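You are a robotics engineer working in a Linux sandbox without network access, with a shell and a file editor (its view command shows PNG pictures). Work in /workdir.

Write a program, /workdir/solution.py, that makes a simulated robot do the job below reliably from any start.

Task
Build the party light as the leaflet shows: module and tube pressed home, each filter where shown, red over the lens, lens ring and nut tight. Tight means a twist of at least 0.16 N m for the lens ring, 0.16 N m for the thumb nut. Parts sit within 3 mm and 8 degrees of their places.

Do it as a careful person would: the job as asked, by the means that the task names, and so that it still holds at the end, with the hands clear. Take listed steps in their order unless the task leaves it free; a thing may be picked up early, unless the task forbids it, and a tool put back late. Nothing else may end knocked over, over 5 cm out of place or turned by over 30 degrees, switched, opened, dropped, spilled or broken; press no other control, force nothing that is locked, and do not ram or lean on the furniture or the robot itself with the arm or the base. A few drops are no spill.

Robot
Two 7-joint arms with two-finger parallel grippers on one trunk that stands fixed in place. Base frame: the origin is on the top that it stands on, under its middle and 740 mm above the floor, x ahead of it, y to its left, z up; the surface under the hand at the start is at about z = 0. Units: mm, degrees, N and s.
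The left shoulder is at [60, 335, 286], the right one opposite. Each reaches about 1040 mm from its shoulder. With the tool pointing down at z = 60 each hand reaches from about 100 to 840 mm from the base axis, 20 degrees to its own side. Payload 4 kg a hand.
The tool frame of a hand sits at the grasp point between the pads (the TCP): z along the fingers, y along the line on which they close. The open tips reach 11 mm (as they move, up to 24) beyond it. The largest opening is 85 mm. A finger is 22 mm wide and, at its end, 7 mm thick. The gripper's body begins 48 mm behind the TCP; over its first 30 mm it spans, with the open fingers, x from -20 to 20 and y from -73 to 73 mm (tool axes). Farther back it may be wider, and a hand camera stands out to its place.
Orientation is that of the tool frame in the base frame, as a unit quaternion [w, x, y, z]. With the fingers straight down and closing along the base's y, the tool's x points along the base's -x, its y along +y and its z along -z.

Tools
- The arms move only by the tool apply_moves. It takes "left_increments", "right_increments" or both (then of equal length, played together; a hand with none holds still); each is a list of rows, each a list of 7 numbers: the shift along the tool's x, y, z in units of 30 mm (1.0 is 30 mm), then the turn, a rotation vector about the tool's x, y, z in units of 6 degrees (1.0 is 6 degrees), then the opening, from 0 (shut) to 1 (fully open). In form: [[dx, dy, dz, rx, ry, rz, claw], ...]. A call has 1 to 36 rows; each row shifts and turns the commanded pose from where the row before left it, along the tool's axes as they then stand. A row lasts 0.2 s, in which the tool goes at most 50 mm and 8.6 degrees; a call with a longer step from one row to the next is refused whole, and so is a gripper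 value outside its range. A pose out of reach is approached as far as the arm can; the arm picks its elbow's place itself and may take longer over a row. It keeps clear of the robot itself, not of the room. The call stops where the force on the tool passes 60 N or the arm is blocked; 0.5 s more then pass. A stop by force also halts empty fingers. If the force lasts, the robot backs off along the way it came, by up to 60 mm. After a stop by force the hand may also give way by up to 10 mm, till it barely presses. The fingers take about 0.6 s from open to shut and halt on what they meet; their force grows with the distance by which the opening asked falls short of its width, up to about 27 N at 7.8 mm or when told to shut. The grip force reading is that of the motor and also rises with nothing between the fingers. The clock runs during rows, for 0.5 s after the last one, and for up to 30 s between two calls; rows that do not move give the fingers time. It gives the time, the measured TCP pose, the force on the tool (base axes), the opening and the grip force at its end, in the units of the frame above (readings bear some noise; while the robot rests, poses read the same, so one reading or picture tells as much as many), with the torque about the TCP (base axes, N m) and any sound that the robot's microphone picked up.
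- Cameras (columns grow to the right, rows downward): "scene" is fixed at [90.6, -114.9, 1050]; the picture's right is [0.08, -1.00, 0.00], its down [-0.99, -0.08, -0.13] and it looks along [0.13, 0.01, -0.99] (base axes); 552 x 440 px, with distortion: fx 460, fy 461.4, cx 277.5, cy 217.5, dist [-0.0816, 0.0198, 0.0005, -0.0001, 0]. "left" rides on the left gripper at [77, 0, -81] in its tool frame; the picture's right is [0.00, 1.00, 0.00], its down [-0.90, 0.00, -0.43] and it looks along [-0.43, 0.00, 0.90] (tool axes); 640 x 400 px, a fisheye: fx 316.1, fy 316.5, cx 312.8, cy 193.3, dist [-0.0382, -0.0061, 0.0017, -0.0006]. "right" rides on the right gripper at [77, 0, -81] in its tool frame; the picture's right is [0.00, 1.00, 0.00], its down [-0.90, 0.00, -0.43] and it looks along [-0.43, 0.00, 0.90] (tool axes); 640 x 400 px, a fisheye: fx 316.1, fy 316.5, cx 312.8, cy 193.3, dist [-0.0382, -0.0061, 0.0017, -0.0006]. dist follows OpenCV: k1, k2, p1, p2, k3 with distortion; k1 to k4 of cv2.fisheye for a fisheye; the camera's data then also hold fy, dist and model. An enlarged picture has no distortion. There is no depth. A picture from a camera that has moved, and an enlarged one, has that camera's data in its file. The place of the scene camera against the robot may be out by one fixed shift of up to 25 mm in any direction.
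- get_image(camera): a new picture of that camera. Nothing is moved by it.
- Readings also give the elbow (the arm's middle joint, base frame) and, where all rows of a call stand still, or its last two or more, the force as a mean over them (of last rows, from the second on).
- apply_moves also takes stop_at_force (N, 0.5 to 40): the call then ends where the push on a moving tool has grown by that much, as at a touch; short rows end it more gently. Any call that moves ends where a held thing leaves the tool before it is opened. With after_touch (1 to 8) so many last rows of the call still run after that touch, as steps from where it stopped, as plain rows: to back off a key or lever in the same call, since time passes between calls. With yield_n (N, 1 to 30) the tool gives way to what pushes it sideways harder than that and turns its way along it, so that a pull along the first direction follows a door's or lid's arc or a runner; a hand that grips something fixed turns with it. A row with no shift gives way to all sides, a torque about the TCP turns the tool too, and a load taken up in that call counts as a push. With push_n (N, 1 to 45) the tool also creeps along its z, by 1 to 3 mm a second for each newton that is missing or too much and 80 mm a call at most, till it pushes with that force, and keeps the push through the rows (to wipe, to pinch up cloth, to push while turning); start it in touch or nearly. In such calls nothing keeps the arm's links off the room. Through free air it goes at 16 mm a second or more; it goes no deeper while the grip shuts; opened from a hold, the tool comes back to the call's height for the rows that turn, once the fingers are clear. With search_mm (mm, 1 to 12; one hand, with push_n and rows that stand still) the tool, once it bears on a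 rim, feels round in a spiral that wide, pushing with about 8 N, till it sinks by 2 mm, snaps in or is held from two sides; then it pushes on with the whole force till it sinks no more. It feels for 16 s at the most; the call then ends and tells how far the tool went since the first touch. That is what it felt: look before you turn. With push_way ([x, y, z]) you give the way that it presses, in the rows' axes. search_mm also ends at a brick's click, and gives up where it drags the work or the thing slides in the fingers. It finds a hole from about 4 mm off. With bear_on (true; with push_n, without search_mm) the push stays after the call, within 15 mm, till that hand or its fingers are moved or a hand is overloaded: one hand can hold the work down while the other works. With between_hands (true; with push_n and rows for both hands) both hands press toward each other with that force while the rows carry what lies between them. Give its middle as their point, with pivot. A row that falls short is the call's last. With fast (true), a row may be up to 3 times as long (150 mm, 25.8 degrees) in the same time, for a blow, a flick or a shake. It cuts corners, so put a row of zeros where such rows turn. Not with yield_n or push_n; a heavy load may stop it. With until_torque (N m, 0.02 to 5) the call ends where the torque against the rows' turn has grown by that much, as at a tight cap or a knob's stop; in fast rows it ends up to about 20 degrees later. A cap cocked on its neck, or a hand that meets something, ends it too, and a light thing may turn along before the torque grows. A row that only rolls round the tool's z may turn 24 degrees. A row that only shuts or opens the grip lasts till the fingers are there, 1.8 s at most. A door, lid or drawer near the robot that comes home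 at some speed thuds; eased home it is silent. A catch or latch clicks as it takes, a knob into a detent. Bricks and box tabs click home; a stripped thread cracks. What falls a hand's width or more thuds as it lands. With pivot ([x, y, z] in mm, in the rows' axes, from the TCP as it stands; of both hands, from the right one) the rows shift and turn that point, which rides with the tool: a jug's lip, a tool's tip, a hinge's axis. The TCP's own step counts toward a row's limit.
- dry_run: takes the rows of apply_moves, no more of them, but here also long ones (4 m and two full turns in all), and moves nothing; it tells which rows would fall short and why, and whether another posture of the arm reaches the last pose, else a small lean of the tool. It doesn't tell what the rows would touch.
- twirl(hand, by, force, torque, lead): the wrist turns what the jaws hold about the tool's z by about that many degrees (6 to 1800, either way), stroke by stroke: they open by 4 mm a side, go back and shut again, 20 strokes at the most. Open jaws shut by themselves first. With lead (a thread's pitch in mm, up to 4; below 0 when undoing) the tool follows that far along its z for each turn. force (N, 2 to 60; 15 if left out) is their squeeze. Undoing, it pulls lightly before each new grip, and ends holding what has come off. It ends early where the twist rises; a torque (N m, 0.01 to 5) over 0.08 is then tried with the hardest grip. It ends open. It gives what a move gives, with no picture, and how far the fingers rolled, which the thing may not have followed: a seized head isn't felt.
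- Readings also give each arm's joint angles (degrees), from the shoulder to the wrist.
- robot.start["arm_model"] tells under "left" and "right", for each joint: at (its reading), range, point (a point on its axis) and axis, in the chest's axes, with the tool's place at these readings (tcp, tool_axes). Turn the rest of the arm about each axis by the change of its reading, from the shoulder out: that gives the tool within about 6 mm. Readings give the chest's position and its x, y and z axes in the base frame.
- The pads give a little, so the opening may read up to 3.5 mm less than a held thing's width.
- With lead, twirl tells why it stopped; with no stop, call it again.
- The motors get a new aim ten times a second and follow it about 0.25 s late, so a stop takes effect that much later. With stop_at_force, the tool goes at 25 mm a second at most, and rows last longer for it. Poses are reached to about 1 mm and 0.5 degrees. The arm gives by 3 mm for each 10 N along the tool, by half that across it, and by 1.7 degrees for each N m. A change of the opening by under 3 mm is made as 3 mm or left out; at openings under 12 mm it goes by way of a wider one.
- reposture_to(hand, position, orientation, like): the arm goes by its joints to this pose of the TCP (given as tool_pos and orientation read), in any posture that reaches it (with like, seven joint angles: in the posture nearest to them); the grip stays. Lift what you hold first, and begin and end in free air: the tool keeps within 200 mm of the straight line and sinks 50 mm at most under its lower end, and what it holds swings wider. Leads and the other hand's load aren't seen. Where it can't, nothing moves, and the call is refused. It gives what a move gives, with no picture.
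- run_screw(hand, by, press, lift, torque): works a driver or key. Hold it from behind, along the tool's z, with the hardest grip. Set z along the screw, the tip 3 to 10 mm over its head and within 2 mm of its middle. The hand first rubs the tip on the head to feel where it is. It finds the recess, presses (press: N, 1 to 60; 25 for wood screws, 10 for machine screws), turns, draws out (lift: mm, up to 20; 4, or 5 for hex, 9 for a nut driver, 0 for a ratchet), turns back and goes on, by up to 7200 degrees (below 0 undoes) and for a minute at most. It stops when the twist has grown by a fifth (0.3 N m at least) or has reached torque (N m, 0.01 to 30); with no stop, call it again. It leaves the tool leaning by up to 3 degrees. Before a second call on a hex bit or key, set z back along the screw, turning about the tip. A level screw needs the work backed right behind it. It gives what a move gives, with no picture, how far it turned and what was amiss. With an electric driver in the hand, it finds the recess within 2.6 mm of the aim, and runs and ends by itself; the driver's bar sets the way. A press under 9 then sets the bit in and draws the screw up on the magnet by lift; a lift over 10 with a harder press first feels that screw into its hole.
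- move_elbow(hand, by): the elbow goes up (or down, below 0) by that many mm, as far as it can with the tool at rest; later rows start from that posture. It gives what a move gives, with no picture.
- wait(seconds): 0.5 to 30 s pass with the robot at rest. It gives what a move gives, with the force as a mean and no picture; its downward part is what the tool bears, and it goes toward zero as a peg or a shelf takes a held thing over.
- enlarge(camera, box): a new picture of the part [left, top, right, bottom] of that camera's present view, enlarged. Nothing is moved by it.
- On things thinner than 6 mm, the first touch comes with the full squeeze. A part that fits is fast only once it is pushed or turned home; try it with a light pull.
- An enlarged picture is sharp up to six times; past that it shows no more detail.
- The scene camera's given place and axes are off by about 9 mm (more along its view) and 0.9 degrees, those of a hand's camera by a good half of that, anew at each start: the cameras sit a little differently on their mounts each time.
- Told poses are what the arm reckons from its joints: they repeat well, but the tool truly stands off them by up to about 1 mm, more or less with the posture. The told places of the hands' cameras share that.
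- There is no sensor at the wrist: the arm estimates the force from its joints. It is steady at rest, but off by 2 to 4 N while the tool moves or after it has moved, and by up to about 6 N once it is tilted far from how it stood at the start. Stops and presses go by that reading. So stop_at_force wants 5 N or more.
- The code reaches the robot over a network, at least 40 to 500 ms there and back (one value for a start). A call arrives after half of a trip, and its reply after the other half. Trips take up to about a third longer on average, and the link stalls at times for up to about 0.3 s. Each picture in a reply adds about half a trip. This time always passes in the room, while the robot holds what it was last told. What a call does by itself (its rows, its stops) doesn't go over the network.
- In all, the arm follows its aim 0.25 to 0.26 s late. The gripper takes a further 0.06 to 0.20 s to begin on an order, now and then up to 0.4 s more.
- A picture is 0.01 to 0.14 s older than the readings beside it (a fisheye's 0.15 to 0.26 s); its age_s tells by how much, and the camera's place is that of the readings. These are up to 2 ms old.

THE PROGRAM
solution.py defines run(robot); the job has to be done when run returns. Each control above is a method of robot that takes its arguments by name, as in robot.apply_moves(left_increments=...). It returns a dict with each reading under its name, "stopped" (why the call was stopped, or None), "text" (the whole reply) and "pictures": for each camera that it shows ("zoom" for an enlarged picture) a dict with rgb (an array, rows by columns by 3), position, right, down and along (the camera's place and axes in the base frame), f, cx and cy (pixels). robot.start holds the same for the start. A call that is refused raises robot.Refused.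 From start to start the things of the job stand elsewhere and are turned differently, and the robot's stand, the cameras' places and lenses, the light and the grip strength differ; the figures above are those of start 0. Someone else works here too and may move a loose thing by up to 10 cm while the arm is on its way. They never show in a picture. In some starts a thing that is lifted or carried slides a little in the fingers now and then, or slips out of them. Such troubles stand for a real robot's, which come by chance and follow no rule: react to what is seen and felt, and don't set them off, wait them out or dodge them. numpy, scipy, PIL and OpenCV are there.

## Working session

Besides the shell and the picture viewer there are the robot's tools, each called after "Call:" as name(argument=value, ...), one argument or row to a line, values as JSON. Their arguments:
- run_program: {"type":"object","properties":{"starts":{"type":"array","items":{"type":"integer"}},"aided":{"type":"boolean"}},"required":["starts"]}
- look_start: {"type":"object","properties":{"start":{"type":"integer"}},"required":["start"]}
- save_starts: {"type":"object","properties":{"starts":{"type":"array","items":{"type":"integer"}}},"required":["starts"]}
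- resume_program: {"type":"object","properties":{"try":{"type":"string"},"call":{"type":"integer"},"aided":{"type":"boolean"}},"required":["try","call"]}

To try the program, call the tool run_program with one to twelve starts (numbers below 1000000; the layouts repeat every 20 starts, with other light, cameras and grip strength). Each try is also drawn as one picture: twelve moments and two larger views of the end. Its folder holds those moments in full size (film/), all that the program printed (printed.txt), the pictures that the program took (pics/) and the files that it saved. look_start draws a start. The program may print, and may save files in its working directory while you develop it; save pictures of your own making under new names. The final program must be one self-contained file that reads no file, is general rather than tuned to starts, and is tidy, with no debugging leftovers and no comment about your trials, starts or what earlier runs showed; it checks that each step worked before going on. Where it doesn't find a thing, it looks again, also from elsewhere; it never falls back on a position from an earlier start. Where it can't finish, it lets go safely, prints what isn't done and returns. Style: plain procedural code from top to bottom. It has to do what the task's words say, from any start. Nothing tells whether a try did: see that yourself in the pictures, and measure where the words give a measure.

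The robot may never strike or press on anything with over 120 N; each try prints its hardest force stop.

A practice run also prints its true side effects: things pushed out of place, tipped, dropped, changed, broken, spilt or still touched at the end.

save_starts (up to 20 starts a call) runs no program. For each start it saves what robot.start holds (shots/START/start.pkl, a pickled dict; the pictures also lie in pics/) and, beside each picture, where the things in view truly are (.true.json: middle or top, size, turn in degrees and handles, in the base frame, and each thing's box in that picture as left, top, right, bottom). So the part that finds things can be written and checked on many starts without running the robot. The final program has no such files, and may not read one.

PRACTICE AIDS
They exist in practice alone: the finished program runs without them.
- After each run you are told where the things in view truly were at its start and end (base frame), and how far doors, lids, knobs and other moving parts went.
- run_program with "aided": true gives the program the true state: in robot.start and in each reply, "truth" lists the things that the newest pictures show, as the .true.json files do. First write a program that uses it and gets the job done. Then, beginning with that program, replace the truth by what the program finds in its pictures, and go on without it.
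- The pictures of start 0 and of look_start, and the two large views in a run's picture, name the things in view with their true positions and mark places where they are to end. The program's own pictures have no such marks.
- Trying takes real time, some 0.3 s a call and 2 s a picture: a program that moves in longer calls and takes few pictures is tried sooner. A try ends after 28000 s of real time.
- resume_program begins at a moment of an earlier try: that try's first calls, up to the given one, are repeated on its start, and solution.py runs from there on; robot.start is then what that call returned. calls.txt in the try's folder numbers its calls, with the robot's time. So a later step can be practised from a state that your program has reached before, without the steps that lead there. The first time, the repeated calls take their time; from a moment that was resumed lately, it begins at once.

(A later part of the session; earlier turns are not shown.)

```bash
cd /workdir; cat src/g_act.py
```

```text
# ---------------------------------------------------------------- handling parts

def look(hand, name, pose):
    return close_view(hand, carried(pose, 1.15 * contour(name)))


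def find(name):
    """Looks for a thing from above where it last was, and then from farther and farther away."""
    last = state.last[name][:2, 3]
    survey([name], [last, *sorted(LOOKOUTS, key=lambda spot: length(spot - last))])


def lose(name, pose, why):
    state.things.pop(name, None)
    state.last[name] = pose
    return Trouble(f"the {name} {why}")


def is_held(hand, name):
    return abs(state.read[hand + "_width"] - PARTS[name].width) < 3.5


def lower(hand, pose, above):
    """Comes down to a pose, feeling its way over the last so many mm."""
    go(hand, raised(pose, above), step=25)
    if go(hand, pose, rest=1, step=5, stop_at_force=8):
        raise Trouble("something is in the fingers' way")


def withdraw(hand, name):
    """Opens the fingers round a part and draws them up."""
    set_opening(hand, PARTS[name].width + SPARE - 3)
    go(hand, hover(state.aim[hand]), rest=2, step=15)


def pick(name, hand, grip, pose):
    """Measures a part from just above, grips it and lifts it."""
    width, believed = PARTS[name].width, state.things[name]
    set_opening(hand, width + SPARE)
    travel(hand, raised(pose, 70))
    seen, quality = fit_in_place(look(hand, name, believed), name, believed)
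    if quality < 0.55:
        raise lose(name, believed, "is not where it was")
    state.things[name] = seen
    planned, pose = pose, nearest_yaw(tool_poses(grip, seen), pose[3])
    if length(pose[:3] - planned[:3]) > 8:
        raise Trouble(f"the {name} has moved")
    pitch = np.radians(pose[4])
    pose[2] = max(pose[2], 2 + tips(width) * np.cos(pitch) + 11 * abs(np.sin(pitch)))
    state.last[name] = state.things.pop(name)
    lower(hand, pose, 50)
    set_opening(hand, 0)
    if not is_held(hand, name):
        raise Trouble(f"the {name} was missed")
    state.held = SimpleNamespace(name=name, hand=hand, pose=np.linalg.inv(measured_frame(hand)) @ seen)
    state.held.pose[1, 3] = 0
    go(hand, hover(pose), step=20)


def measure_grip():
    """Finds how the part sits in the fingers."""
    held = state.held
    if not is_held(held.hand, held.name):
        raise Trouble(f"the {held.name} has left the fingers")
    view = look(held.hand, held.name, measured_frame(held.hand) @ held.pose)
    shape, pose, axes = SHAPES[held.name], view.tool @ held.pose, view.tool[:3, :3]
    spin, hidden = 3 if held.name == "wheel" else 0, [(fingers(view.width), view.tool)]
    pose, quality = fit(view, shape, pose, (2, 0.5, 0, 0, 2, spin), 4, hidden, axes)
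    slid, better = fit(view, shape, pose, (5, 0.5, 5, 0, 10, spin), 12, hidden, axes)
    if better > quality + 0.1:
        pose, quality = slid, better
    if quality < 0.4:
        raise Trouble(f"cannot see how the {held.name} is held")
    held.pose = np.linalg.inv(view.tool) @ pose


def measure_base(hand, name):
    """Measures the housing or the mounted wheel."""
    believed = seat_of(name)
    pose, quality = fit_in_place(look(hand, name, believed), name, believed, reach=6)
    if quality < 0.45:
        raise lose("housing", seat_of("housing"), "is not where it was")
    if name == "wheel":
        state.play = state.play @ np.linalg.inv(believed) @ pose
    else:
        state.things[name] = pose


def carry_to(goal):
    """Brings the held part over a goal."""
    cost, pose = plan_placing(goal)
    if cost == np.inf:
        raise Trouble(f"cannot put the {state.held.name} there with this grip")
    travel(state.held.hand, hover(pose), rest=3)
    measure_grip()


def pose_for(goal):
    """The tool pose, near the present one, that puts the held part at a goal."""
    return nearest_yaw(tool_poses(state.held.pose, goal), state.aim[state.held.hand][3])


def foot_height():
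    return (measured_frame(state.held.hand) @ state.held.pose)[2, 3]


def release(pose):
    hand, name = state.held.hand, state.held.name
    state.held, state.things[name] = None, pose
    withdraw(hand, name)


def put_down():
    """Sets the held part on a free spot of the table."""
    hand, station = state.held.hand, way_station(state.held.name)
    state.space[length((GRID - station[:3, 3])[..., :2]) < 50] = 0
    carry_to(station)
    pose = pose_for(station)
    go(hand, hover(pose))
    lower(hand, raised(pose, 8), 32)
    go(hand, raised(pose, -1), step=1.5, stop_at_force=6)
    release(station)


def take(name, direct=True):
    """Picks a part up for its place or, where one grip will not do, for another spot on the table."""
    if name not in state.things:
        find(name)
    cost, *plan = plan_move(name, state.things[name], rest_of(name))
    if cost == np.inf or not direct:
        cost, *plan = plan_move(name, state.things[name], way_station(name))
    pick(name, *plan)


def shift(name):
    if not state.held:
        take(name, direct=False)
    put_down()


# ---------------------------------------------------------------- fitting parts

def seat(name):
    """Lowers the held part into its place; where it meets the rim, tries a little to each side."""
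    hand, spec, pose = state.held.hand, PARTS[name], pose_for(rest_of(name))
    go(hand, hover(pose))
    lower(hand, raised(pose, spec.rim - spec.rest + 4), 25)
    for count, offset in enumerate([np.zeros(3), *circle(1.1, 6), *circle(2.2, 9)]):
        attempt = pose + [*offset, (0, 2, -2)[count % 3] * (name == "wheel"), 0]
        go(hand, raised(attempt, state.aim[hand][2] - pose[2]), rest=1)
        go(hand, raised(attempt, -1.5), rest=1, step=1.5, stop_at_force=6)
        if not is_held(hand, name):
            raise Trouble(f"the {name} has left the fingers")
        L('   seat', name, count, 'foot %.1f' % foot_height(), state.read[hand + '_wrist_force'], state.read[hand + '_tool_pos'], attempt)
        if foot_height() < min(spec.rim - 2, spec.rest + 7.5):
            return
        go(hand, raised(state.aim[hand], 5))
    raise Trouble(f"the {name} does not go in")


def check(hand, name, goal):
    """Looks whether a part that has been let go sits where it should."""
    view, freedom = look(hand, name, goal), (1, 1, 2, 0, 0, 3 if name == "wheel" else 0)
    pose, quality = max((fit_thing(view, name, frame(z * UP) @ goal, freedom, 3) for z in (0, 3, 6, 9)), key=QUALITY)
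    L('   check', name, local(goal, pose[:3, 3]), 'q %.2f' % quality)
    if quality < 0.45:
        raise Trouble(f"the {name} is not at its place")
    if length(pose[:3, 3] - goal[:3, 3]) > 3:
        raise Trouble(f"the {name} is not home")


def press(hand):
    """Pushes down step by step, giving way sideways, until a snap is heard or the push is high; then eases off."""
    idle = np.array(state.read[hand + "_wrist_force"])
    for _ in range(9):
        push = state.read[hand + "_wrist_force"] - idle
        L('   press', push, state.read[hand + '_tool_pos'], state.aim[hand])
        if state.fast or push[2] > 32:
            break
        go(hand, state.aim[hand] + [*0.35 * push[:2], -2.5, 0, 0])
    go(hand, np.r_[measured(hand)[:3], state.aim[hand][3:]], step=6)


def go_over(name, opening):
    """Brings an upright hand over a mounted part. Gives the hand, its pose round the part and how far it can turn."""
    hand, start, sweep = screwing_range(name)
    set_opening(hand, opening)
    travel(hand, hover(start), rest=3)
    measure_base(hand, PARTS[name].base)
    return hand, nearest_yaw(tool_poses(grip_for(name, 0), seat_of(name) @ frame(1 * UP)), start[3]), sweep


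def press_on_top(name):
    """Presses a part home with the finger tips."""
    opening = PARTS[name].width - 10
    hand, pose, _ = go_over(name, opening)
    pose[2] = PARTS[name].rest + height(name) + tips(opening)
    lower(hand, raised(pose, 2), 20)
    press(hand)
    state.opening[hand] += 4
    go(hand, hover(pose), step=15)
    if not state.fast:
        raise Trouble(f"the {name} does not snap in")


def press_under_ring():
    """Presses a tube that has come loose home again, with a leaning grip below the ring."""
    options = [(cost - 2 * lean, hand, lean, pose[3]) for hand in SIDE for lean in (50, 60)
               for poses in [tool_poses(grip_for("tube", lean, 2.5), rest_of("tube"))]
               for cost, pose in zip(costs(hand, poses, PARTS["tube"].width + SPARE), poses)]
    cost, hand, lean, yaw = min(options)
    if cost == np.inf:
        raise Trouble("cannot reach the loose tube")
    grip = grip_for("tube", lean, 2.5)
    set_opening(hand, PARTS["tube"].width + SPARE)
    travel(hand, hover(nearest_yaw(tool_poses(grip, rest_of("tube")), yaw)), rest=3)
    measure_base(hand, "housing")
    lower(hand, nearest_yaw(tool_poses(grip, rest_of("tube")), yaw), 45)
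    shut_gently(hand, "tube")
    press(hand)
    withdraw(hand, "tube")
    if not state.fast:
        raise Trouble("the tube does not snap in")


def mount(name):
    """Gets a part into a grip that suits its place, and puts it there."""
    if name in PUSH_FITS and state.fast and not state.held:
        return
    if state.held and state.setbacks % 3 == 2:
        put_down()
    for _ in range(3):
        if not state.held:
            take(name)
        if plan_placing(rest_of(name))[0] < np.inf:
            break
        put_down()
    else:
        raise Trouble(f"found no grip for the {name}")
    hand = state.held.hand
    carry_to(rest_of(name))
    measure_base(hand, PARTS[name].base)
    seat(name)
    if name in PUSH_FITS:
        press(hand)
        if not state.fast:
            measure_grip()
            if foot_height() > PARTS[name].rest + 4:
                raise Trouble(f"the {name} is stuck")
    release(rest_of(name))
    if name not in PUSH_FITS:
        check(hand, name, rest_of(name))
    elif not state.fast:
        press_on_top(name)


# ---------------------------------------------------------------- turning parts

def give_way(hand, down=0):
    """The shift from the aim to where a gripped part holds the hand, along the line on which the fingers close."""
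    return 0, local(state.command[hand], measured_frame(hand)[:3, 3])[1], down


def shut_gently(hand, name):
    """Shuts the fingers on a mounted part by stages, so that the hand has time to give way."""
    width = PARTS[name].width
    set_opening(hand, width + 2, width - 1, width - 4, 0)
    if not is_held(hand, name):
        raise Trouble(f"the {name} was missed")


def stroke(hand, name, start, sweep, torque=0.5):
    """Turns a gripped part slowly, lets go and turns back. Tells whether the twist grew by that torque."""
    if not is_held(hand, name):
        raise lose("housing", seat_of("housing"), "is not where it was")
    L('   grip', state.read[hand + '_tool_pos'], state.aim[hand], state.read[hand + '_wrist_force'], state.read[hand + '_width'], state.read[hand + '_gripper_force'])
    stood = roll(hand, -sweep, give_way(hand, 2), turn=5, until_torque=torque)
    went, back = wrapped(start[3] - state.aim[hand][3]), give_way(hand, state.aim[hand][2] - start[2])
    L('   stroke', round(state.turned), 'of', round(sweep), 'at', 'hard' if state.opening[hand] == 0 else 'light', 'went %.0f' % went, stood, state.read[hand + '_wrist_force'])
    set_opening(hand, PARTS[name].width + 8)
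    roll(hand, went, back, turn=22.5)
    state.turned += went
    if name == "ring" and not state.fast:
        raise Trouble("the tube has come loose")
    return stood


def tighten(name):
    """Runs a part down its thread with a light grip, which spares the tube, and pulls it tight with the hardest.

    The arm feels the twist only roughly, so the part has to stand it several times. A stop by torque may
    let the part turn back a little, so the last stroke goes on until the fingers slip.
    """
    if name == "ring" and not state.fast:
        press_under_ring()
    spec, proofs = PARTS[name], 0
    hand, start, sweep = go_over(name, spec.width + 8)
    lower(hand, start, 25)
    for _ in range(spec.thread // sweep + 30):
        if state.turned < spec.thread - 10:
            set_opening(hand, spec.width + 1, spec.width - 2.5)
            stroke(hand, name, start, min(sweep, spec.thread - state.turned))
        else:
            shut_gently(hand, name)
            proofs = proofs + 1 if stroke(hand, name, start, 30, 0.28) else max(proofs - 1, 0)
        if proofs == 3:
            shut_gently(hand, name)
            stroke(hand, name, start, 35)
            go(hand, hover(state.aim[hand]), rest=2, step=15)
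            measure_base(hand, spec.base)
            return check(hand, name, seat_of(name))
    raise Trouble(f"the {name} does not get tight")


def wheel_skew(hand):
    """How far the wheel is turned from where the red filter is right over the lens."""
    measure_base(hand, "housing")
    measure_base(hand, "wheel")
    L('   skew %.1f' % heading(state.play[:3, 0]))
    return heading(state.play[:3, 0])


def align(name):
    """Turns the wheel within its play until it is true."""
    hand, start, _ = go_over(name, PARTS[name].width + 8)
    for _ in range(4):
        if abs(wheel_skew(hand)) < 1.2:
            return
        lower(hand, start, 25)
        shut_gently(hand, name)
        for _ in range(2):
            measure_base(hand, name)
            L('   in grip %.1f' % heading(state.play[:3, 0]))
            roll(hand, -np.clip(heading(state.play[:3, 0]), -6, 6), give_way(hand))
        withdraw(hand, name)
    raise Trouble("the wheel stays askew")


# ---------------------------------------------------------------- the job

def back_off():
    """After a setback: opens fingers that hold nothing, lifts the hands and unwinds the arms."""
    if state.held and not is_held(state.held.hand, state.held.name):
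        state.last[state.held.name], state.held = measured_frame(state.held.hand), None
    for hand in SIDE:
        if not holds(hand) and not state.parked[hand]:
            set_opening(hand, np.clip(state.read[hand + "_width"] + 8, 30, 85))
        if state.aim[hand][2] < LOW + 20:
            with suppress(Trouble):
                go(hand, hover(state.aim[hand]), step=15)
        joints = np.array(state.read[hand + "_joint angles"])
        if abs(joints[2]) > 60 or joint_room(joints) < -5:
            outward = -SIDE[hand] * heading(state.aim[hand][:3] - shoulder(hand))
            swing(hand, joints, np.array([outward, 18, 0, 72, 0, 90, 0]))


def persist(action, name):
    """Tries a step again after each setback, a limited number of times."""
    state.blocked = dict.fromkeys(SIDE, 0)
    for state.setbacks in range(8):
        try:
            if state.setbacks:
                back_off()
            if "housing" not in state.things:
                find("housing")
            return action(name)
        except (Trouble, state.robot.Refused) as trouble:
            print(f"Setback: {trouble}")
    raise Trouble(f"gave up on the {name}")


def build():
    get_ready()
    survey(list(SIGNS), LOOKOUTS, least=3)
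    for name in PARTS:
        if name in PUSH_FITS:
            state.fast = False
        if name == "wheel":
            for other in filter(gets_shut_in, list(PARTS)[4:]):
                persist(shift, other)
        if name == "nut":
            persist(align, "wheel")
        persist(mount, name)
        state.things.pop(name, None)
        state.mounted.append(name)
        if PARTS[name].thread:
            state.turned = 0
            persist(tighten, name)
        state.done.append(name)


def let_go():
    """Lowers the held part until it touches, and opens the fingers."""
    hand = state.held.hand
    go(hand, raised(state.aim[hand], -state.aim[hand][2]), step=5, stop_at_force=6)
    release(measured_frame(hand) @ state.held.pose)


def clear_hands():
    """Sets down what is still held and parks the arms."""
    for set_down in (put_down, put_down, let_go):
        with suppress(Trouble, state.robot.Refused):
            back_off()
            if state.held:
                set_down() if "housing" in state.things else let_go()
            for hand in SIDE:
                if not state.parked[hand] and state.leaflet is not None:
                    park(hand)
            return


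def run(robot):
    begin(robot)
    try:
        build()
    except (Trouble, robot.Refused) as trouble:
        print(f"Stopped: {trouble}. Not done: {', '.join(name for name in PARTS if name not in state.done)}")
    clear_hands()
    print("done", state.done)
```

```bash
cd /workdir; cat src/c_see.py src/d_find.py
```

```text
# ---------------------------------------------------------------- pictures

CAMERA = frame((77, 0, -81), (0, -25.5, 0)) @ frame(turn=(0, 0, 90))


def project(view, points):
    x, y, z = np.moveaxis(local(view.camera, points), -1, 0)
    if view.dist is None:
        scale = 1 / np.maximum(z, 1e-3)
    else:
        off_axis = np.hypot(x, y) + 1e-9
        angle = np.minimum(np.arctan2(off_axis, z), 1.4)
        scale = angle * np.polyval([*view.dist[::-1], 1], angle ** 2) / off_axis
    return np.stack([x * scale, y * scale], -1) * view.focus + view.middle


def as_view(hand, picture):
    """A picture together with its lens and the camera's place."""
    tool = measured_frame(hand)
    return SimpleNamespace(
        hand=hand, tool=tool, camera=tool @ state.mount[hand], width=state.read[hand + "_width"],
        image=picture["rgb"].astype(np.float32), dist=picture.get("dist"),
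        focus=np.array([picture["f"], picture.get("fy", picture["f"])]),
        middle=np.array([picture["cx"], picture["cy"]]))


def wide_view(hand):
    return as_view(hand, note(state.robot.get_image(camera=hand))["pictures"][hand])


def close_view(hand, points):
    """An enlarged picture of the part of the view that holds these points."""
    pixels = project(as_view(hand, state.lens[hand]), points)
    low, high = (np.clip(corner, 30, (610, 370)) for corner in (pixels.min(0), pixels.max(0)))
    middle, half = (low + high) / 2, max(high - low) / 2 + 30
    box = np.clip([*middle - half, *middle + half], 0, (640, 400, 640, 400)).astype(int)
    return as_view(hand, note(state.robot.enlarge(camera=hand, box=box.tolist()))["pictures"]["zoom"])


def in_picture(view, pixels, margin=0):
    return ((pixels >= margin) & (pixels <= np.array(view.image.shape[1::-1]) - 1 - margin)).all(-1)


def sample(image, pixels):
    pixels = pixels.astype(np.float32)
    return cv2.remap(image, pixels[..., 0], pixels[..., 1], cv2.INTER_LINEAR)


def pixels_per_mm(view, point):
    return view.focus[0] / length(point - view.camera[:3, 3])


# ---------------------------------------------------------------- fitting edges

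QUALITY = itemgetter(1)


def outline(shape, eye):
    """Points on the edges and flanks of a shape as seen from the eye, and the way each edge runs."""
    points, ways, lines = [], [], []
    for x, y, *half, foot, top in shape[0] + shape[1]:
        middle = np.array([x, y, 0.0])
        if len(half) == 1:
            rim = circle(half[0], int(np.clip(4 * half[0], 12, 100)))
            points += [middle + rim + z * UP for z in {foot, top}]
            ways += [np.cross(UP, rim) / half[0]] * len({foot, top})
            spread = np.arccos(min(1, half[0] / length((eye - middle)[:2])))
            angles = np.radians(heading(eye - middle)) + np.array([spread, -spread])
            corners = middle + half[0] * np.c_[np.cos(angles), np.sin(angles), [0, 0]]
        else:
            corners = middle + np.array([(1, 1, 0), (-1, 1, 0), (-1, -1, 0), (1, -1, 0)]) * [*half, 0]
            lines += [(corners[i - 1] + z * UP, corners[i] + z * UP) for i in range(4) for z in (foot, top)]
        if top > foot + 1:
            lines += [(corner + foot * UP, corner + top * UP) for corner in corners]
    for a, b in lines:
        count = int(np.clip(length(b - a) / 1.5, 2, 30))
        points.append(np.linspace(a, b, count + 2)[1:-1])
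        ways.append(np.tile((b - a) / length(b - a), (count, 1)))
    return np.concatenate(points), np.concatenate(ways)


def contour(name):
    return outline(SHAPES[name], np.full(3, 1000))[0]


def visible_edges(view, shape, pose, blockers):
    eye = view.camera[:3, 3]
    points, ways = outline(shape, local(pose, eye))
    places = carried(pose, points)
    keep = (places[:, 2] > 0.8) & (gap_to(shape, pose, places) < 0.4) & in_picture(view, project(view, places), 6)
    points, ways, places = points[keep], ways[keep], places[keep]
    rays = (eye - places) / length(eye - places)[:, None]
    steps = np.minimum(np.linspace(0.7, 13, 70) ** 2, length(eye - places)[:, None] - 30)
    along = places[:, None] + rays[:, None] * steps[..., None]
    keep = np.all([gap_to(*body, along).min(1) > -0.1 for body in [(shape, pose), *blockers]], axis=0)
    return points[keep], ways[keep]


def edge_normals(view, pose, points, ways):
    pixels = project(view, carried(pose, points))
    run = project(view, carried(pose, points + 0.1 * ways)) - pixels
    return pixels, run[:, ::-1] * (1, -1) / (length(run)[:, None] + 1e-9)


def best_shift(view, pixels, normals, scale, reach):
    """The shift in the picture, within reach mm, that lays the edges on the most contrast."""
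    shrink = min(1, 1.6 / scale)
    image = cv2.GaussianBlur(cv2.resize(view.image, None, fx=shrink, fy=shrink, interpolation=cv2.INTER_AREA),
                             (0, 0), 0.8)
    slopes = np.stack(np.gradient(np.log(image + 20), axis=(1, 0)), -1)
    span = np.arange(-int(reach * scale * shrink), int(reach * scale * shrink) + 1)
    shifts = np.stack(np.meshgrid(span, span), -1).reshape(-1, 2)
    every = len(pixels) // 200 + 1
    spots = np.round((pixels[::every] + 0.5) * shrink - 0.5).astype(int) + shifts[:, None]
    spots = np.clip(spots, 0, np.array(image.shape[1::-1]) - 1)
    contrast = length(np.einsum("spcd,pd->spc", slopes[spots[..., 1], spots[..., 0]], normals[::every]))
    return shifts[np.argmax((contrast / (contrast + 0.06)).mean(1))] / shrink


def edge_offsets(image, pixels, normals, reach):
    """For each point, how far along its normal the picture's edge lies, and how strong that is."""
    steps = np.arange(-int(reach) - 3, int(reach) + 4)
    profile = sample(image, pixels[:, None] + normals[:, None] * steps[:, None])
    slope = length(profile[:, 2:] - profile[:, :-2])
    before, here, after = slope[:, :-2], slope[:, 1:-1], slope[:, 2:]
    strength = here / (profile[:, 2:-2].mean(-1) + 20) * (here > before) * (here >= after)
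    best = np.argmax(strength / (strength + 0.15) * np.exp(-(steps[2:-2] / (reach + 0.5)) ** 2), 1)
    before, here, after, strength = (a[np.arange(len(best)), best] for a in (before, here, after, strength))
    return steps[2:-2][best] + np.clip((after - before) / (4 * here - 2 * before - 2 * after + 1e-6), -1, 1), strength


def fit(view, shape, pose, freedom, reach, blockers=(), axes=None):
    """Moves a shape until its edges lie on those of the picture.

    freedom holds the likely size of the three shifts and three turns, along the given axes;
    zero keeps one fixed. Gives the pose and the share of the visible edges that were found.
    """
    axes = np.eye(3) if axes is None else axes
    freedom = np.array(freedom, float)
    scale = pixels_per_mm(view, pose[:3, 3])
    image = cv2.GaussianBlur(view.image, (0, 0), 1.0)

    def moved(change):
        result = frame(turn=axes @ (change * freedom)[3:]) @ pose
        result[:3, 3] = pose[:3, 3] + axes @ (change * freedom)[:3]
        return result

    change = np.zeros(6)
    for turn, slack in enumerate([None, 2.5, 2, 1.5, 1, 1, 0.6, 0.6, 0.4, 0.4, 0.4]):
        if turn in (0, 1, 5):
            points, ways = visible_edges(view, shape, moved(change), blockers)
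            if len(points) < 15:
                return pose, 0
        pixels, normals = edge_normals(view, moved(change), points, ways)
        if slack is None:
            offsets, weights = normals @ best_shift(view, pixels, normals, scale, reach), 1 / scale
        else:
            slack = max(slack * scale, 1.5)
            offsets, strength = edge_offsets(image, pixels, normals, slack)
            weights = strength / (strength + 0.1) / (1 + (2 * offsets / slack) ** 2) / slack
        slopes = np.stack([np.sum((project(view, carried(moved(change + 1e-3 * unit), points)) - pixels)
                                  * normals, 1) * 1e3 * weights for unit in np.eye(6)], 1)
        change += np.linalg.solve(slopes.T @ slopes + np.eye(6), slopes.T @ (offsets * weights) - change)
    return moved(change), np.mean((abs(offsets) < slack) & (strength > 0.05))


def calibrate(hand):
    """Finds how the camera sits on its hand from a picture of the open finger pads."""
    end, freedom = tips(85) + 0.4, (4, 4, 4, 0.5, 0.5, 0.5)
    pads = [(0, j * y, 11, half, end - 37.4, end) for j in (1, -1) for y, half in ((43.41, 0.75), (46.71, 2.55))], []
    view = close_view(hand, carried(measured_frame(hand), outline(pads, UP)[0]))
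    pose, quality = max((fit(view, pads, frame(depth * view.camera[:3, 2]) @ view.tool, freedom, 15)
                         for depth in range(-20, 21, 2)), key=QUALITY)
    for step in (3, 1.5, 1.5):
        shifts = [sign * step * way for sign in (1, -1) for way in (view.tool[:3, 2], view.camera[:3, 2])]
        pose, quality = max([(pose, quality)] + [fit(view, pads, frame(shift) @ pose, freedom, 0) for shift in shifts],
                            key=QUALITY)
    if quality > 0.7:
        state.mount[hand] = np.linalg.inv(pose) @ view.camera
    state.calibrated[hand] = quality > 0.7


# ---------------------------------------------------------------- colours and the table

CELL = 4
GRID = np.stack(np.meshgrid(np.arange(-300, 1000, CELL), np.arange(-1100, 1100, CELL), 0.0, indexing="ij"), -1)[:, :, 0]

# Hue, its tolerance, least and most saturation; grey is (0, 0) in the plane of log R/G and log B/G.
HUES = {"table": (-64, 28, 0.15, 0.44), "gold": (-75, 24, 0.46, 9), "red": (-8, 28, 0.3, 9),
        "green": (-137, 32, 0.22, 9), "blue": (115, 40, 0.22, 9), "grey": (0, 999, -1, 0.17)}


def tints(view):
    log = np.log(cv2.GaussianBlur(view.image, (0, 0), 2.5 if view.dist is None else 0.7) + 4)
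    return np.dstack([log[..., 0] - log[..., 1], log[..., 2] - log[..., 1], log.mean(-1)])


def colours(view):
    """Masks of the picture for each colour, with the wooden table as the reference."""
    tint = tints(view)
    if view.hand not in state.wood:
        state.wood[view.hand] = np.median(tint[(tint[..., 0] - tint[..., 1] > 0.3) & (tint[..., 2] > 3.9)], axis=0)
    tint += (0.12, -0.25, 0) - state.wood[view.hand]
    hue, saturation, light = heading(tint), length(tint[..., :2]), tint[..., 2]
    masks = {name: (abs(wrapped(hue - middle)) < width) & (saturation > least) & (saturation < most)
             for name, (middle, width, least, most) in HUES.items()}
    masks["table"] &= light > -1
    masks["thing"] = ~masks["table"]
    masks["dark"] = (saturation < 0.25) & (light < -0.2)
    masks["pale"] = masks["grey"] & (light > -0.45)
    return masks


def shows(view, mask, points):
    """Whether each point falls on the mask."""
    pixels = np.round(project(view, points)).astype(int)
    inside = in_picture(view, pixels)
    return inside & mask[pixels[..., 1] * inside, pixels[..., 0] * inside]


def on_map(values, points):
    cells = np.clip(np.round((points - GRID[0, 0])[..., :2] / CELL).astype(int), 0, np.array(values.shape) - 1)
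    return values[cells[..., 0], cells[..., 1]]


def blobs(mask, across):
    """The mask without what is narrower than so many cells."""
    brush = cv2.getStructuringElement(cv2.MORPH_ELLIPSE, (across, across))
    return cv2.morphologyEx(mask.astype(np.uint8), cv2.MORPH_OPEN, brush) > 0


def add_to_map(view):
    masks = colours(view)
    _, labels = cv2.connectedComponents(shows(view, blobs(masks["table"], 3), GRID).astype(np.uint8))
    bare = labels == np.argmax(np.bincount(labels.ravel(), minlength=2)[1:]) + 1
    slope = length(np.stack(np.gradient(cv2.GaussianBlur(tints(view)[..., 2], (0, 0), 0.8)), -1))
    plain = bare & shows(view, cv2.blur(slope, (3, 3)) < 0.035, GRID)
    state.space = np.maximum(state.space, CELL * distance_transform_edt(plain))
    state.bare |= bare
    state.paper |= shows(view, masks["pale"], GRID)


def map_clutter():
    """Whatever hides the table and is no part of the job, with a height that goes by its size and place."""
    for name, pose in known_things().items():
        state.bare |= gap_to(body(name), pose, GRID + 8 * UP) < 16
    depth, side, _ = np.moveaxis(local(state.leaflet, GRID), -1, 0)
    hidden = ~state.bare & ((depth < -15) | (abs(side) > 260))
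    state.clutter = [(CELL * distance_transform_edt(~mask), top) for mask, top in
                     [(blobs(hidden, 3), 20), (blobs(hidden, 17), 60), (blobs(hidden & (depth > -15), 17), 280)]]


def find_leaflet():
    """The pose of the easel's front edge: 420 mm of paper with bare table before it and at its sides."""
    evidence = np.where(state.bare, 1, -1 * state.paper).astype(np.float32)
    best = (1.7, None)
    for yaw in range(-90, 91):
        depth, side, _ = np.moveaxis(local(frame(GRID[64, 64], (0, 0, yaw)), GRID[:129, :129]), -1, 0)
        areas = [(1, (abs(depth + 10) < 10) & (abs(side) < 230)), (-1, (abs(depth - 30) < 30) & (abs(side) < 210)),
                 (0.5, (abs(depth - 15) < 15) & (abs(abs(side) - 225) < 15))]
        kernel = sum(weight * area / area.sum() for weight, area in areas).astype(np.float32)
        score = cv2.filter2D(evidence, -1, kernel, borderType=cv2.BORDER_CONSTANT)
        if score.max() > best[0]:
            best = score.max(), frame(GRID.reshape(-1, 3)[score.argmax()], (0, 0, yaw))
    return best[1]
```

```bash
cd /workdir; cat src/e_scan.py; cat dev/log.py dev/mc.py dev/mc2.py dev/mk.sh
```

```text
# ---------------------------------------------------------------- finding the parts

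def band(radius, height, x=0, y=0):
    return circle(radius, 12) + (x, y, height)


def box_band(margin, height):
    ring = circle(1, 24)
    return ring / abs(ring).max(1)[:, None] * (79 + margin, 59 + margin, 0) + (38, 0, height)


# Points of each thing, and the colour that a picture shows there.
SIGNS = {
    "housing": [(band(48, 40, 38), "dark"), (box_band(-12, 40), "dark"), (box_band(22, 0), "table"),
                (band(12, 51), "pale")],
    "wheel": [(band(27, 6), "pale"), (band(67, 6), "pale"), (band(84, 3), "table"),
              (np.concatenate([band(9, 3, x, y) for x, y in SPOKES]), "table")],
    "tube": [(band(17, 41), "grey"), (band(18, 37), "grey"), (band(38, 22), "table")],
    "ring": [(band(18.5, 14), "dark"), (band(8, 14), "grey"), (band(33, 6), "table")],
    "module": [(band(9, 18), "pale"), (band(4, 4), "gold"), (band(6, 24), "pale"), (band(23, 16), "table")],
    "nut": [(band(7, 15), "gold"), (band(11, 13), "gold"), (band(24, 6), "table")],
    **{name: [(band(5, 12), colour), (band(12, 13), colour), (band(26, 6), "table")]
       for name, colour in dict(red="red", yellow="gold", blue="blue", green="green").items()},
}
LOOKOUTS = [(300, 280), (300, 30), (300, -30), (300, -280), (180, -520), (480, -450), (180, 520), (480, 400),
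            (160, 120), (160, -120), (420, 120), (420, -120), (-20, -600), (-20, 600)]


def lying(name):
    radius, foot, top = max(SHAPES[name][0], key=itemgetter(2))[2:]
    return [frame(radius * UP, yaw * UP) @ frame((-(foot + top) / 2, 0, 0), (0, 90, 0)) for yaw in range(0, 360, 15)]


def may_have_fallen(name):
    return name in state.last and name not in ("housing", "wheel")


def stances(name, fallen=False):
    """The ways in which a thing may rest on the table, as laid out or after a fall."""
    if name == "housing":
        return [frame(turn=yaw * UP) @ frame((-38, 0, 0)) for yaw in range(0, 360, 4)]
    if name == "wheel":
        return [frame(turn=yaw * UP) for yaw in range(0, 90, 4)]
    if fallen:
        return [frame(), frame(height(name) * UP, (180, 0, 0)), *lying(name)]
    return lying(name) if name == "module" else [frame()]


def signs_of(name):
    if may_have_fallen(name):
        return [SIGNS[name][0], SIGNS[name][-1]]
    if name != "housing" or not state.mounted:
        return SIGNS[name]
    if "wheel" not in state.mounted:
        return SIGNS[name][:-1]
    corners = np.array([(x, y, 40) for x, y in ((-34, 52), (-34, 36), (-22, 52), (-34, -52), (-34, -36), (-22, -52))])
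    return [(band(27, 103, 50), "pale"), (band(68, 103, 50), "pale"), (corners, "dark"), (box_band(26, 0), "table")]


def likeness(view, masks, signs, pose, places):
    """Shifts a pose to each of the places, and tells how well the colours agree there."""
    scores = np.ones(len(places))
    for points, colour in signs:
        share = shows(view, masks[colour], places[scores > 0, None] + carried(pose, points)).mean(1)
        scores[scores > 0] *= share * (share > 0.3)
    return scores


def candidates(view, name):
    """Places where the picture has the colours of a thing, best first, each with its likeliest poses."""
    masks, fallen = colours(view), may_have_fallen(name)
    ways = stances(name, fallen)
    places = GRID[length((GRID - view.camera[:3, 3])[..., :2]) < 400]
    places = places[likeness(view, masks, [(band(10, 8), "thing")], frame(), places) > 0]
    places = places[np.min([gap_to(*thing, places + 5 * UP) for thing in obstacles()], axis=0) > 0]
    scores = np.array([likeness(view, masks, signs_of(name), frame() if fallen else way, places) for way in ways])
    while scores.size and scores.max() > 0.15:
        distance = length(places - places[scores.max(0).argmax()])
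        near = (scores + 0.01 / (1 + distance)) * (distance < 12)
        yield [frame(places[near[i].argmax()]) @ ways[i] for i in np.argsort(-near.max(1))[:26]]
        scores[:, distance < 30] = 0


def fit_thing(view, name, pose, freedom, reach):
    """Fits a thing, leaving out what others hide of it. The filters in the wheel count as part of it."""
    solids, hollows = SHAPES[name]
    others = known_things(pose if name == "housing" else None)
    others.pop(name, None)
    for other in [other for other in FILTERS if name == "wheel" and other in state.mounted]:
        spot = PARTS[other].seat[:2]
        solids = solids + [(*spot, *solid[2:]) for solid in FILTER[0]]
        hollows = [hollow for hollow in hollows if hollow[:2] != spot] + [(*spot, *FILTER[1][0][2:])]
        del others[other]
    if state.held:
        others[state.held.name] = view.tool @ state.held.pose
    hiding = [(SHAPES[other], place) for other, place in others.items()] + [(fingers(view.width), view.tool)]
    return fit(view, (solids, hollows), pose, freedom, reach, hiding)


def fit_in_place(view, name, pose, reach=10):
    """Fits a thing that keeps its height and its way of resting."""
    turn = 8 if name in ("housing", "wheel") or abs(pose[2, 2]) < 0.7 else 0
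    return fit_thing(view, name, pose, (6, 6, 0, 0, 0, turn), reach)


def best_fit(view, name, poses):
    """The best of several fits. An upturned part is favoured, as it shows most edges of an upright one too."""
    return max((fit_in_place(view, name, pose) for pose in poses),
               key=lambda result: result[1] + 0.1 * (result[0][2, 2] < -0.7))


def scan(hand, names):
    """Looks about from where the hand is, and notes those of the named things that it finds."""
    view = wide_view(hand)
    add_to_map(view)
    for name in names:
        for poses, _ in zip(candidates(view, name), range(4)):
            close = close_view(hand, carried(poses[0], 1.2 * contour(name)))
            pose, quality = best_fit(close, name, poses)
            if quality > 0.65:
                state.things[name] = pose
                break
    map_clutter()


def viewpoint(spot, distance):
    """A hand and a pose from which its camera looks at a spot on the table, or None."""
    for hand in sorted(SIDE, key=lambda hand: (holds(hand), length(shoulder(hand) - spot))):
        yaw = heading(spot - shoulder(hand))
        poses = np.array([(0, 0, 0, yaw + turn, pitch) for pitch in (25, 0, 45)
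                          for turn in (0, 40, -40, 80, -80, 130, -130)])
        poses[:, :3] = spot - tool_axes(poses) @ carried(CAMERA, distance * UP)
        joints = posture(hand, poses)
        for pose in poses[(joint_room(joints) > 3) & (clearance(hand, joints, 85) > 30)]:
            return hand, pose
    return None


def survey(names, spots, least=0):
    """Looks from above one spot after another until all the named things are found."""
    for name in names:
        state.things.pop(name, None)
    for spot in spots:
        missing = [name for name in names if name not in state.things]
        if not missing and least <= 0:
            return
        place = viewpoint(np.array([*spot, 0.0]), 440)
        if place:
            try:
                travel(*place)
            except Trouble:
                continue
            hand, least = place[0], least - 1
            if not holds(hand):
                set_opening(hand, 85)
                if not state.calibrated[hand]:
                    calibrate(hand)
            scan(hand, missing)
    missing = [name for name in names if name not in state.things]
    if missing:
        raise Trouble("cannot find the " + ", ".join(missing))


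def begin(robot):
    vars(state).update(
        robot=robot, lens=robot.start["pictures"], read={}, command={}, aim={}, fast=False, held=None,
        things={}, coming=[], clutter=[], wood={}, leaflet=None,
        last={}, mounted=[], play=frame(), turned=0, done=[], setbacks=0, dice=np.random.default_rng(0),
        space=np.zeros(GRID.shape[:2]), bare=np.zeros(GRID.shape[:2], bool), paper=np.zeros(GRID.shape[:2], bool),
        mount=dict.fromkeys(SIDE, CAMERA), calibrated=dict.fromkeys(SIDE, False),
        opening=dict.fromkeys(SIDE, 85), parked=dict.fromkeys(SIDE, True), blocked=dict.fromkeys(SIDE, 0))
    note(robot.start)
    for hand in SIDE:
        set_aim(hand, measured_frame(hand))
        add_to_map(as_view(hand, state.lens[hand]))


def get_ready():
    """Finds the leaflet's easel, from higher up and with the hands turned if need be, and parks both arms."""
    for level, turn in ((HIGH, 0), (HIGH + 70, 45), (HIGH + 70, -90)):
        for hand in SIDE:
            with suppress(Trouble):
                go(hand, state.aim[hand] + [0, 0, max(0, level - state.aim[hand][2]), turn * SIDE[hand], 0], rest=2)
            add_to_map(wide_view(hand))
        state.leaflet = find_leaflet()
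        if state.leaflet is not None:
            break
    else:
        raise Trouble("cannot find the leaflet")
    state.parking = dict(state.aim)
    for hand in SIDE:
        park(hand)


import pickle as _pk, time as _time, os as _os
np.set_printoptions(precision=1, suppress=True, linewidth=200)
_N=[0];_CALLS=[0]
_as_view=as_view
def as_view(hand,picture):
    v=_as_view(hand,picture);v.id=None
    if picture is not state.lens[hand]:
        _N[0]+=1;v.id=_N[0]
        ok,png=cv2.imencode('.png',picture['rgb'])
        _pk.dump(dict(png=png,view={k:x for k,x in vars(v).items() if k!='image'},things=dict(state.things),mounted=list(state.mounted),play=state.play,held=state.held and vars(state.held).copy(),leaflet=getattr(state,'leaflet',None),wood=dict(state.wood),truth=state.read.get('truth')),open(f'v{v.id:03d}.pkl','wb'))
    return v
_LONG=dict(housing='party light housing',wheel='filter wheel',tube='lens tube',ring='lens ring',nut='thumb nut',module='led module',red='red filter',green='green filter',blue='blue filter',yellow='yellow filter')
_LOG=open('log.txt','w')
def L(*a):print(f"{getattr(state,'read',{}).get('time',0):6.1f}",*a,file=_LOG,flush=True)
_FF=open('fits.pkl','wb');_TOP=['']
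_fit=fit
def fit(view,shape,pose,freedom,reach,blockers=(),axes=None):
    P,q=_fit(view,shape,pose,freedom,reach,blockers,axes)
    _FF.write(_pk.dumps(dict(id=view.id,shape=shape,pose=pose,freedom=freedom,reach=reach,blockers=blockers,axes=axes,out=P,q=q)));_FF.flush()
    n=[k for k in SHAPES if SHAPES[k][0][:2]==shape[0][:2]]
    if n and _TOP[-1]!='check' and (q>.4 or view.dist is None and _TOP[-1]!='scan'):L('  fit',view.id,n[0] if len(n)==1 else 'filter',P[:3,3],'moved',(P-pose)[:3,3],Rotation.from_matrix(P[:3,:3]@pose[:3,:3].T).as_rotvec(degrees=True),'q %.2f'%q)
    return P,q
_note=note
def note(reply):
    r=_note(reply)
    x=[l[:110] for l in reply['text'].splitlines() if l.startswith('heard') or 'out of reach' in l]+([reply['stopped'][:110]] if reply.get('stopped') else [])
    if x:L('   !',x)
    return r
def _trace(name):
    f=globals()[name]
    def g(*a,**k):
        L(name,*[x for x in a if isinstance(x,(str,int,float)) or (isinstance(x,np.ndarray) and x.ndim==1)])
        _TOP.append(name)
        try:return f(*a,**k)
        except Trouble as e:
            if not hasattr(e,'seen'):L(name,'TROUBLE',e);e.seen=1
            raise
        finally:_TOP.pop()
    g.__name__=name
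    globals()[name]=g
for _n in 'travel scan survey park pick mount put_down seat tighten shift release check find measure_base back_off press_on_top press_under_ring align'.split():
    if _n in globals():_trace(_n)

def _tr(n):
    t=[t for t in (state.read.get('truth') or []) if t['name']==_LONG[n]]
    return t and (t[0]['centre'],t[0]['yaw'],t[0]['tilt'],t[0]['foot_top_z'])
_look=look
def look(hand,name,pose):
    v=_look(hand,name,pose)
    if state.read.get('truth'):L('  truth',name,_tr(name))
    return v
class _Robot:
    def __init__(s,r):s._r=r;s.start=r.start;s.Refused=r.Refused
    def __getattr__(s,n):
        f=getattr(s._r,n)
        def g(**k):
            try:x=f(**k)
            except s.Refused as e:L('   REFUSED',n,str(e)[:100]);raise
            _CALLS[0]+=1
            return x
        return g
_stroke=stroke
def stroke(hand,name,*a):
    hard=state.opening[hand]==0;r=_stroke(hand,name,*a)
    if hard and state.read.get('truth'):
        note(state.robot.get_image(camera=hand));L('   yaws',[(n,_tr(n) and _tr(n)[1]) for n in (name,'tube' if name=='ring' else 'wheel','housing')])
    return r
_RESUME=None;_LIMIT=1900;_SETBACKS=7
def _load():
    d=_pk.load(open(_RESUME,'rb'));r=state.robot
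    vars(state).update(dict(blocked=dict.fromkeys(SIDE,0))|d['state']);state.robot=r;_CALLS[0]=d['calls'];_N[0]=d['n'];return d['step']
_persist=persist;_SKIP=[None]
def persist(action,name):
    if _SKIP[0]:
        if _SKIP[0]!=(action.__name__,name):return
        _load();_SKIP[0]=None
    d={k:x for k,x in vars(state).items() if k!='robot'}
    _pk.dump(dict(state=d,calls=_CALLS[0],n=_N[0],step=(action.__name__,name)),open(f's_{action.__name__}_{name}.pkl','wb'))
    L('STEP',action.__name__,name,'call',_CALLS[0])
    return _persist(action,name)
_back_off=back_off
def back_off():
    if state.setbacks>=_SETBACKS or state.read['time']>_LIMIT:print('ABORT',state.done);raise SystemExit
    _back_off()
_begin=begin;_survey=survey
def begin(robot):
    if not _RESUME:return _begin(_Robot(robot))
    state.robot=_Robot(robot);_SKIP[0]=_load()
_get_ready=get_ready
def get_ready():
    if not _SKIP[0]:_get_ready()
def survey(*a,**k):
    if not _SKIP[0]:_survey(*a,**k)
_run=run
def run(robot):
    try:_run(robot)
    except SystemExit:pass
import sys,os,pickle,time,glob
sys.path.insert(0,'/workdir');os.chdir('/tmp')
from solution import *
import solution as S
rng=np.random.default_rng(1)
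def load(f):
    d=pickle.load(open(f,'rb'));vars(state).update(dict(blocked=dict.fromkeys(SIDE,0))|d['state'])
    state.setbacks=0
    for h in SIDE: state.parking[h]=np.array([60,630*SIDE[h],350,90*SIDE[h],0.])
    return d['step'][1]
def cases(k=3):
    seen=set()
    for f in sorted(glob.glob('/workdir/runs/04[468]_*/s_mount_*.pkl')):
        lay=int(f.split('start')[1].split('/')[0])%20;n=f.split('_')[-1][:-4]
        if (lay,n) in seen: continue
        seen.add((lay,n));load(f);p0=state.things.pop(n)
        for kind in ('move','drop'):
            got=0
            for _ in range(200):
                r=rng.uniform(50,100) if kind=='move' else rng.uniform(0,150);a=rng.uniform(0,6.28)
                if kind=='move' or n=='wheel': P=frame((r*np.cos(a),r*np.sin(a),0))@p0
                else:
                    u=rng.random();st=stances(n,True);w=st[0] if u<.45 else st[1] if u<.7 else st[2+rng.integers(24)]
                    P=frame(np.r_[p0[:2,3]+r*np.array([np.cos(a),np.sin(a)]),0])@w
                pts=carried(P,contour(n)[::3])
                if room_at(pts).min()>(8 if kind=='move' else 1) and pts[:,0].min()>-110:
                    yield f,n,kind,P;got+=1
                    if got==k:break
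def ok(n,P,leans,spare=12,pads=None):
    for h in SIDE:
        for lean in leans:
            if costs(h,tool_poses(grip_for(n,lean,pads),P),PARTS[n].width+spare).min()<np.inf: return True
    return False
if __name__=='__main__':
    out=[];tot={'move':0,'drop':0}
    for f,n,kind,P in cases():
        state.things[n]=P;tot[kind]+=1
        t=90-90*round(P[2,2])
        cur={0:range(-40,41,10),90:[s*(45+e) for s in(1,-1) for e in range(-20,21,10)],180:[s*(135+e) for s in(1,-1) for e in range(-20,21,10)]}[t]
        if n=='module' and t==90: cur=list(cur)+[s*(90+e) for s in(1,-1) for e in range(-40,41,10)]
        if not ok(n,P,sorted(cur,key=abs)): out.append((f,n,kind,P,t));print(f.split('/')[3],n,kind,t,P[:2,3],flush=True)
        state.things.pop(n)
    print(tot,len(out));pickle.dump(out,open('/workdir/dev/hard.pkl','wb'))
import sys;sys.path.insert(0,'/workdir/dev')
from mc import *
def generic(n,P,spare,lift=0,least=3,rm=2):
    c=carried(P,np.array([0,0,height(n)/2]));pts=carried(P,contour(n))
    yaw,pitch=[a.ravel() for a in np.meshgrid(np.arange(0,360,10),np.arange(-60,61,10))]
    best=-99
    for h in SIDE:
        for y in range(0,360,10):
            ax=np.array([np.sin(np.radians(y)),-np.cos(np.radians(y)),0]);e=pts@ax;w=e.max()-e.min()
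            poses=np.array([[0,0,0,y,p] for p in range(-60,61,10)],float);A=tool_axes(poses);s=np.sin(np.radians(poses[:,4]))
            tip=np.r_[c[:2],0]+ax*((e.max()+e.min())/2-c@ax)+np.outer(np.maximum(pts[:,2].max()/2-4+lift,3)+11*abs(s)*0+np.maximum(0,11*abs(s)+3-(pts[:,2].max()/2-4+lift)),UP)
            poses[:,:3]=tip-A[:,:,2]*tips(w)
            j=posture(h,poses);room=np.minimum(joint_room(j),joint_room(posture(h,hover(poses))))>rm
            if room.any(): best=max(best,clearance(h,j[room],w+spare).max())
    return best
if __name__=='__main__':
  hard=pickle.load(open('/workdir/dev/hard.pkl','rb'))
  hard+=[('/workdir/runs/048_start32/s_mount_red.pkl','red','move',frame((-26.5,-72.4,0)),0)]
  fits=[];fh=open('/workdir/runs/048_start25/fits.pkl','rb')
  while 1:
    try:fits.append(pickle.load(fh))
    except EOFError:break
  hard+=[('/workdir/runs/048_start25/s_mount_yellow.pkl','yellow','drop',max([x for x in fits if x['id']==49],key=lambda x:x['q'])['out'],90)]
  pickle.dump(hard,open('/workdir/dev/hard2.pkl','wb'))
  for f,n,kind,P,t in hard:
    load(f);state.things[n]=P
    wide=[s*(t+e) for s in(1,-1) for e in range(-60,61,10)]
    near=min((gap_to(body(k),p,carried(P,contour(n))).min(),k) for k,p in known_things().items() if k!=n)
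    print(f.split('/')[3],n,kind,t,P[:2,3],'B',int(ok(n,P,wide)),'C',int(ok(n,P,wide,6)),'D %.0f %.0f %.0f'%(generic(n,P,10),generic(n,P,6),generic(n,P,6,3,rm=-3)),'near %.0f %s'%near)
cd /workdir && cat src/[a-y]_*.py dev/log.py $@ > solution.py && python3 -m py_compile solution.py
```

```bash
cd /workdir; cat dev/drops.py; ls runs | sed 's/_start.*//' | uniq -c | tail -30; grep -h "TROUBLE" runs/04[0-8]_*/log.txt | sed 's/^ *[0-9.]* //' | sed 's/[0-9.]\+/N/g' | sort | uniq -c | sort -rn | head -40
```

```text
exec(open('/workdir/dev/vz.py').read())
import re
def drops():
    D=[]
    for f in sorted(glob.glob('/workdir/runs/037_start*/log.txt')):
        for l in open(f):
            m=re.search(r'DROP (\w+) views (\d+) (\d+) (\[.*?\]) (\d+)',l)
            if m:D.append((f.split('/')[-2],m[1],int(m[2]),int(m[3]),np.array(eval(m[4])),int(m[5])))
    return D
state.mounted=[];state.play=frame()
def truefit(v,n,c,tilt):
    S=stances(n,True);S=S[:1] if tilt<45 else S[1:2] if tilt>135 else S[2:]
    return max((fit_in_place(v,n,frame((*c[:2],0))@s) for s in S),key=QUALITY)
      1 018
      1 019
      1 020
      2 022
      2 023
      2 024
      6 025
      1 026
      1 027
      2 028
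     12 029
      1 030
      1 031
      1 032
      1 033
      1 034
      1 035
      6 036
      6 037
     10 038
      1 039
      1 040
      1 041
      1 042
      1 043
     10 044
      1 045
     12 046
      2 047
     12 048
      7 travel TROUBLE no clear way for the left arm
      6 mount TROUBLE cannot reach the red
      5 mount TROUBLE cannot reach the yellow
      3 travel TROUBLE the left arm stopped: stopped (left hand): the held thing left the tool; the commanded pose is now the measured one
      2 pick TROUBLE the tube was missed
      2 pick TROUBLE the right arm stopped: stopped in row N (right hand): the held thing left the tool; the commanded pose is now the measured one
      2 pick TROUBLE the red was missed
      2 pick TROUBLE the module was missed
      2 mount TROUBLE cannot see how the tube is held
      1 travel TROUBLE the right arm stopped: stopped (right hand): the held thing left the tool; the commanded pose is now the measured one
      1 seat TROUBLE the module does not go in
      1 put_down TROUBLE the left arm stopped: stopped in row N (left hand): the held thing left the tool; the commanded pose is now the measured one
      1 pick TROUBLE the tube has moved
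      1 pick TROUBLE the ring was missed
      1 pick TROUBLE the nut was missed
      1 pick TROUBLE the green was missed
      1 pick TROUBLE the blue was missed
      1 check TROUBLE the nut is not home
```

```bash
cd /workdir; for f in runs/0[2-4]*_start*/log.txt; do grep -H -B3 -E "TROUBLE.*(left the|held thing)" $f | cut -c1-170 | grep -E "pick|travel|TROUBLE|seat" | sed 's#runs/##;s#/log.txt##' ; done | head -150
```

```text
028_start7- 176.3 travel left [ 309.9 -129.3  190.   352.6  -10.2]
028_start7: 178.3 travel TROUBLE the left arm stopped: stopped (left hand): the held thing left the tool; the commanded pose is now the measured one
028_start7: 178.3 mount TROUBLE the left arm stopped: stopped (left hand): the held thing left the tool; the commanded pose is now the measured one
036_start4: 794.1 tighten TROUBLE the right arm stopped: stopped in row 2 (right hand): the held thing left the tool; the commanded pose is now the measured 
036_start7: 102.2 pick TROUBLE the left arm stopped: stopped in row 6 (left hand): the held thing left the tool; the commanded pose is now the measured one
036_start7: 306.5 pick TROUBLE the left arm stopped: stopped in row 5 (left hand): the held thing left the tool; the commanded pose is now the measured one
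036_start7- 329.3 travel left [ 309.3 -127.9  190.   372.7  -10. ]
036_start7: 331.4 travel TROUBLE the left arm stopped: stopped (left hand): the held thing left the tool; the commanded pose is now the measured one
037_start3- 324.4 travel left [  60.   660.   190.  -138.2  -41.6]
037_start3: 332.2 travel TROUBLE the left arm stopped: stopped (left hand): the held thing left the tool; the commanded pose is now the measured one
037_start3- 479.5 travel left [317.2 -50.  190.   30.  -44.9]
037_start3: 483.9 travel TROUBLE the left arm stopped: stopped (left hand): the held thing left the tool; the commanded pose is now the measured one
037_start6-  95.1 travel right [340.  500.  190.   77.9  39.8]
037_start6:  99.3 travel TROUBLE the right arm stopped: stopped (right hand): the held thing left the tool; the commanded pose is now the measured one
037_start6- 132.6 travel right [ 580.  -300.   190.   109.1   -0. ]
037_start6: 138.0 travel TROUBLE the right arm stopped: stopped (right hand): the held thing left the tool; the commanded pose is now the measured one
037_start6- 255.4 travel left [380.  660.  190.   68.2 -23.5]
037_start6: 261.2 travel TROUBLE the left arm stopped: stopped (left hand): the held thing left the tool; the commanded pose is now the measured one
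038_start0: 889.1 tighten TROUBLE the right arm stopped: stopped in row 13 (right hand): the held thing left the tool; the commanded pose is now the measured
038_start16- 283.9 travel right [ 336.  -532.   190.   239.1  -20. ]
038_start16: 289.8 travel TROUBLE the right arm stopped: stopped (right hand): the held thing left the tool; the commanded pose is now the measured one
038_start5: 339.8 tighten TROUBLE the left arm stopped: stopped in row 7 (left hand): the held thing left the tool; the commanded pose is now the measured on
038_start7: 632.3 pick TROUBLE the left arm stopped: stopped in row 8 (left hand): the held thing left the tool; the commanded pose is now the measured one
046_start14: 137.1 put_down TROUBLE the left arm stopped: stopped in row 4 (left hand): the held thing left the tool; the commanded pose is now the measured 
046_start14: 593.8 pick TROUBLE the right arm stopped: stopped in row 6 (right hand): the held thing left the tool; the commanded pose is now the measured on
046_start29: 175.3 pick TROUBLE the right arm stopped: stopped in row 5 (right hand): the held thing left the tool; the commanded pose is now the measured on
048_start20- 628.7 travel right [402.   38.7 199.9 192.8   0. ]
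048_start20: 635.3 travel TROUBLE the right arm stopped: stopped (right hand): the held thing left the tool; the commanded pose is now the measured one
048_start25- 502.5 travel left [320.8  -3.9 190.  -81.    0.2]
048_start25: 503.5 travel TROUBLE the left arm stopped: stopped (left hand): the held thing left the tool; the commanded pose is now the measured one
048_start25- 574.6 travel left [320.8  -4.1 190.  -80.9   0.1]
048_start25: 577.4 travel TROUBLE the left arm stopped: stopped (left hand): the held thing left the tool; the commanded pose is now the measured one
048_start38- 152.4 travel left [366.6 -17.  190.    6.1   0. ]
048_start38: 154.9 travel TROUBLE the left arm stopped: stopped (left hand): the held thing left the tool; the commanded pose is now the measured one
```

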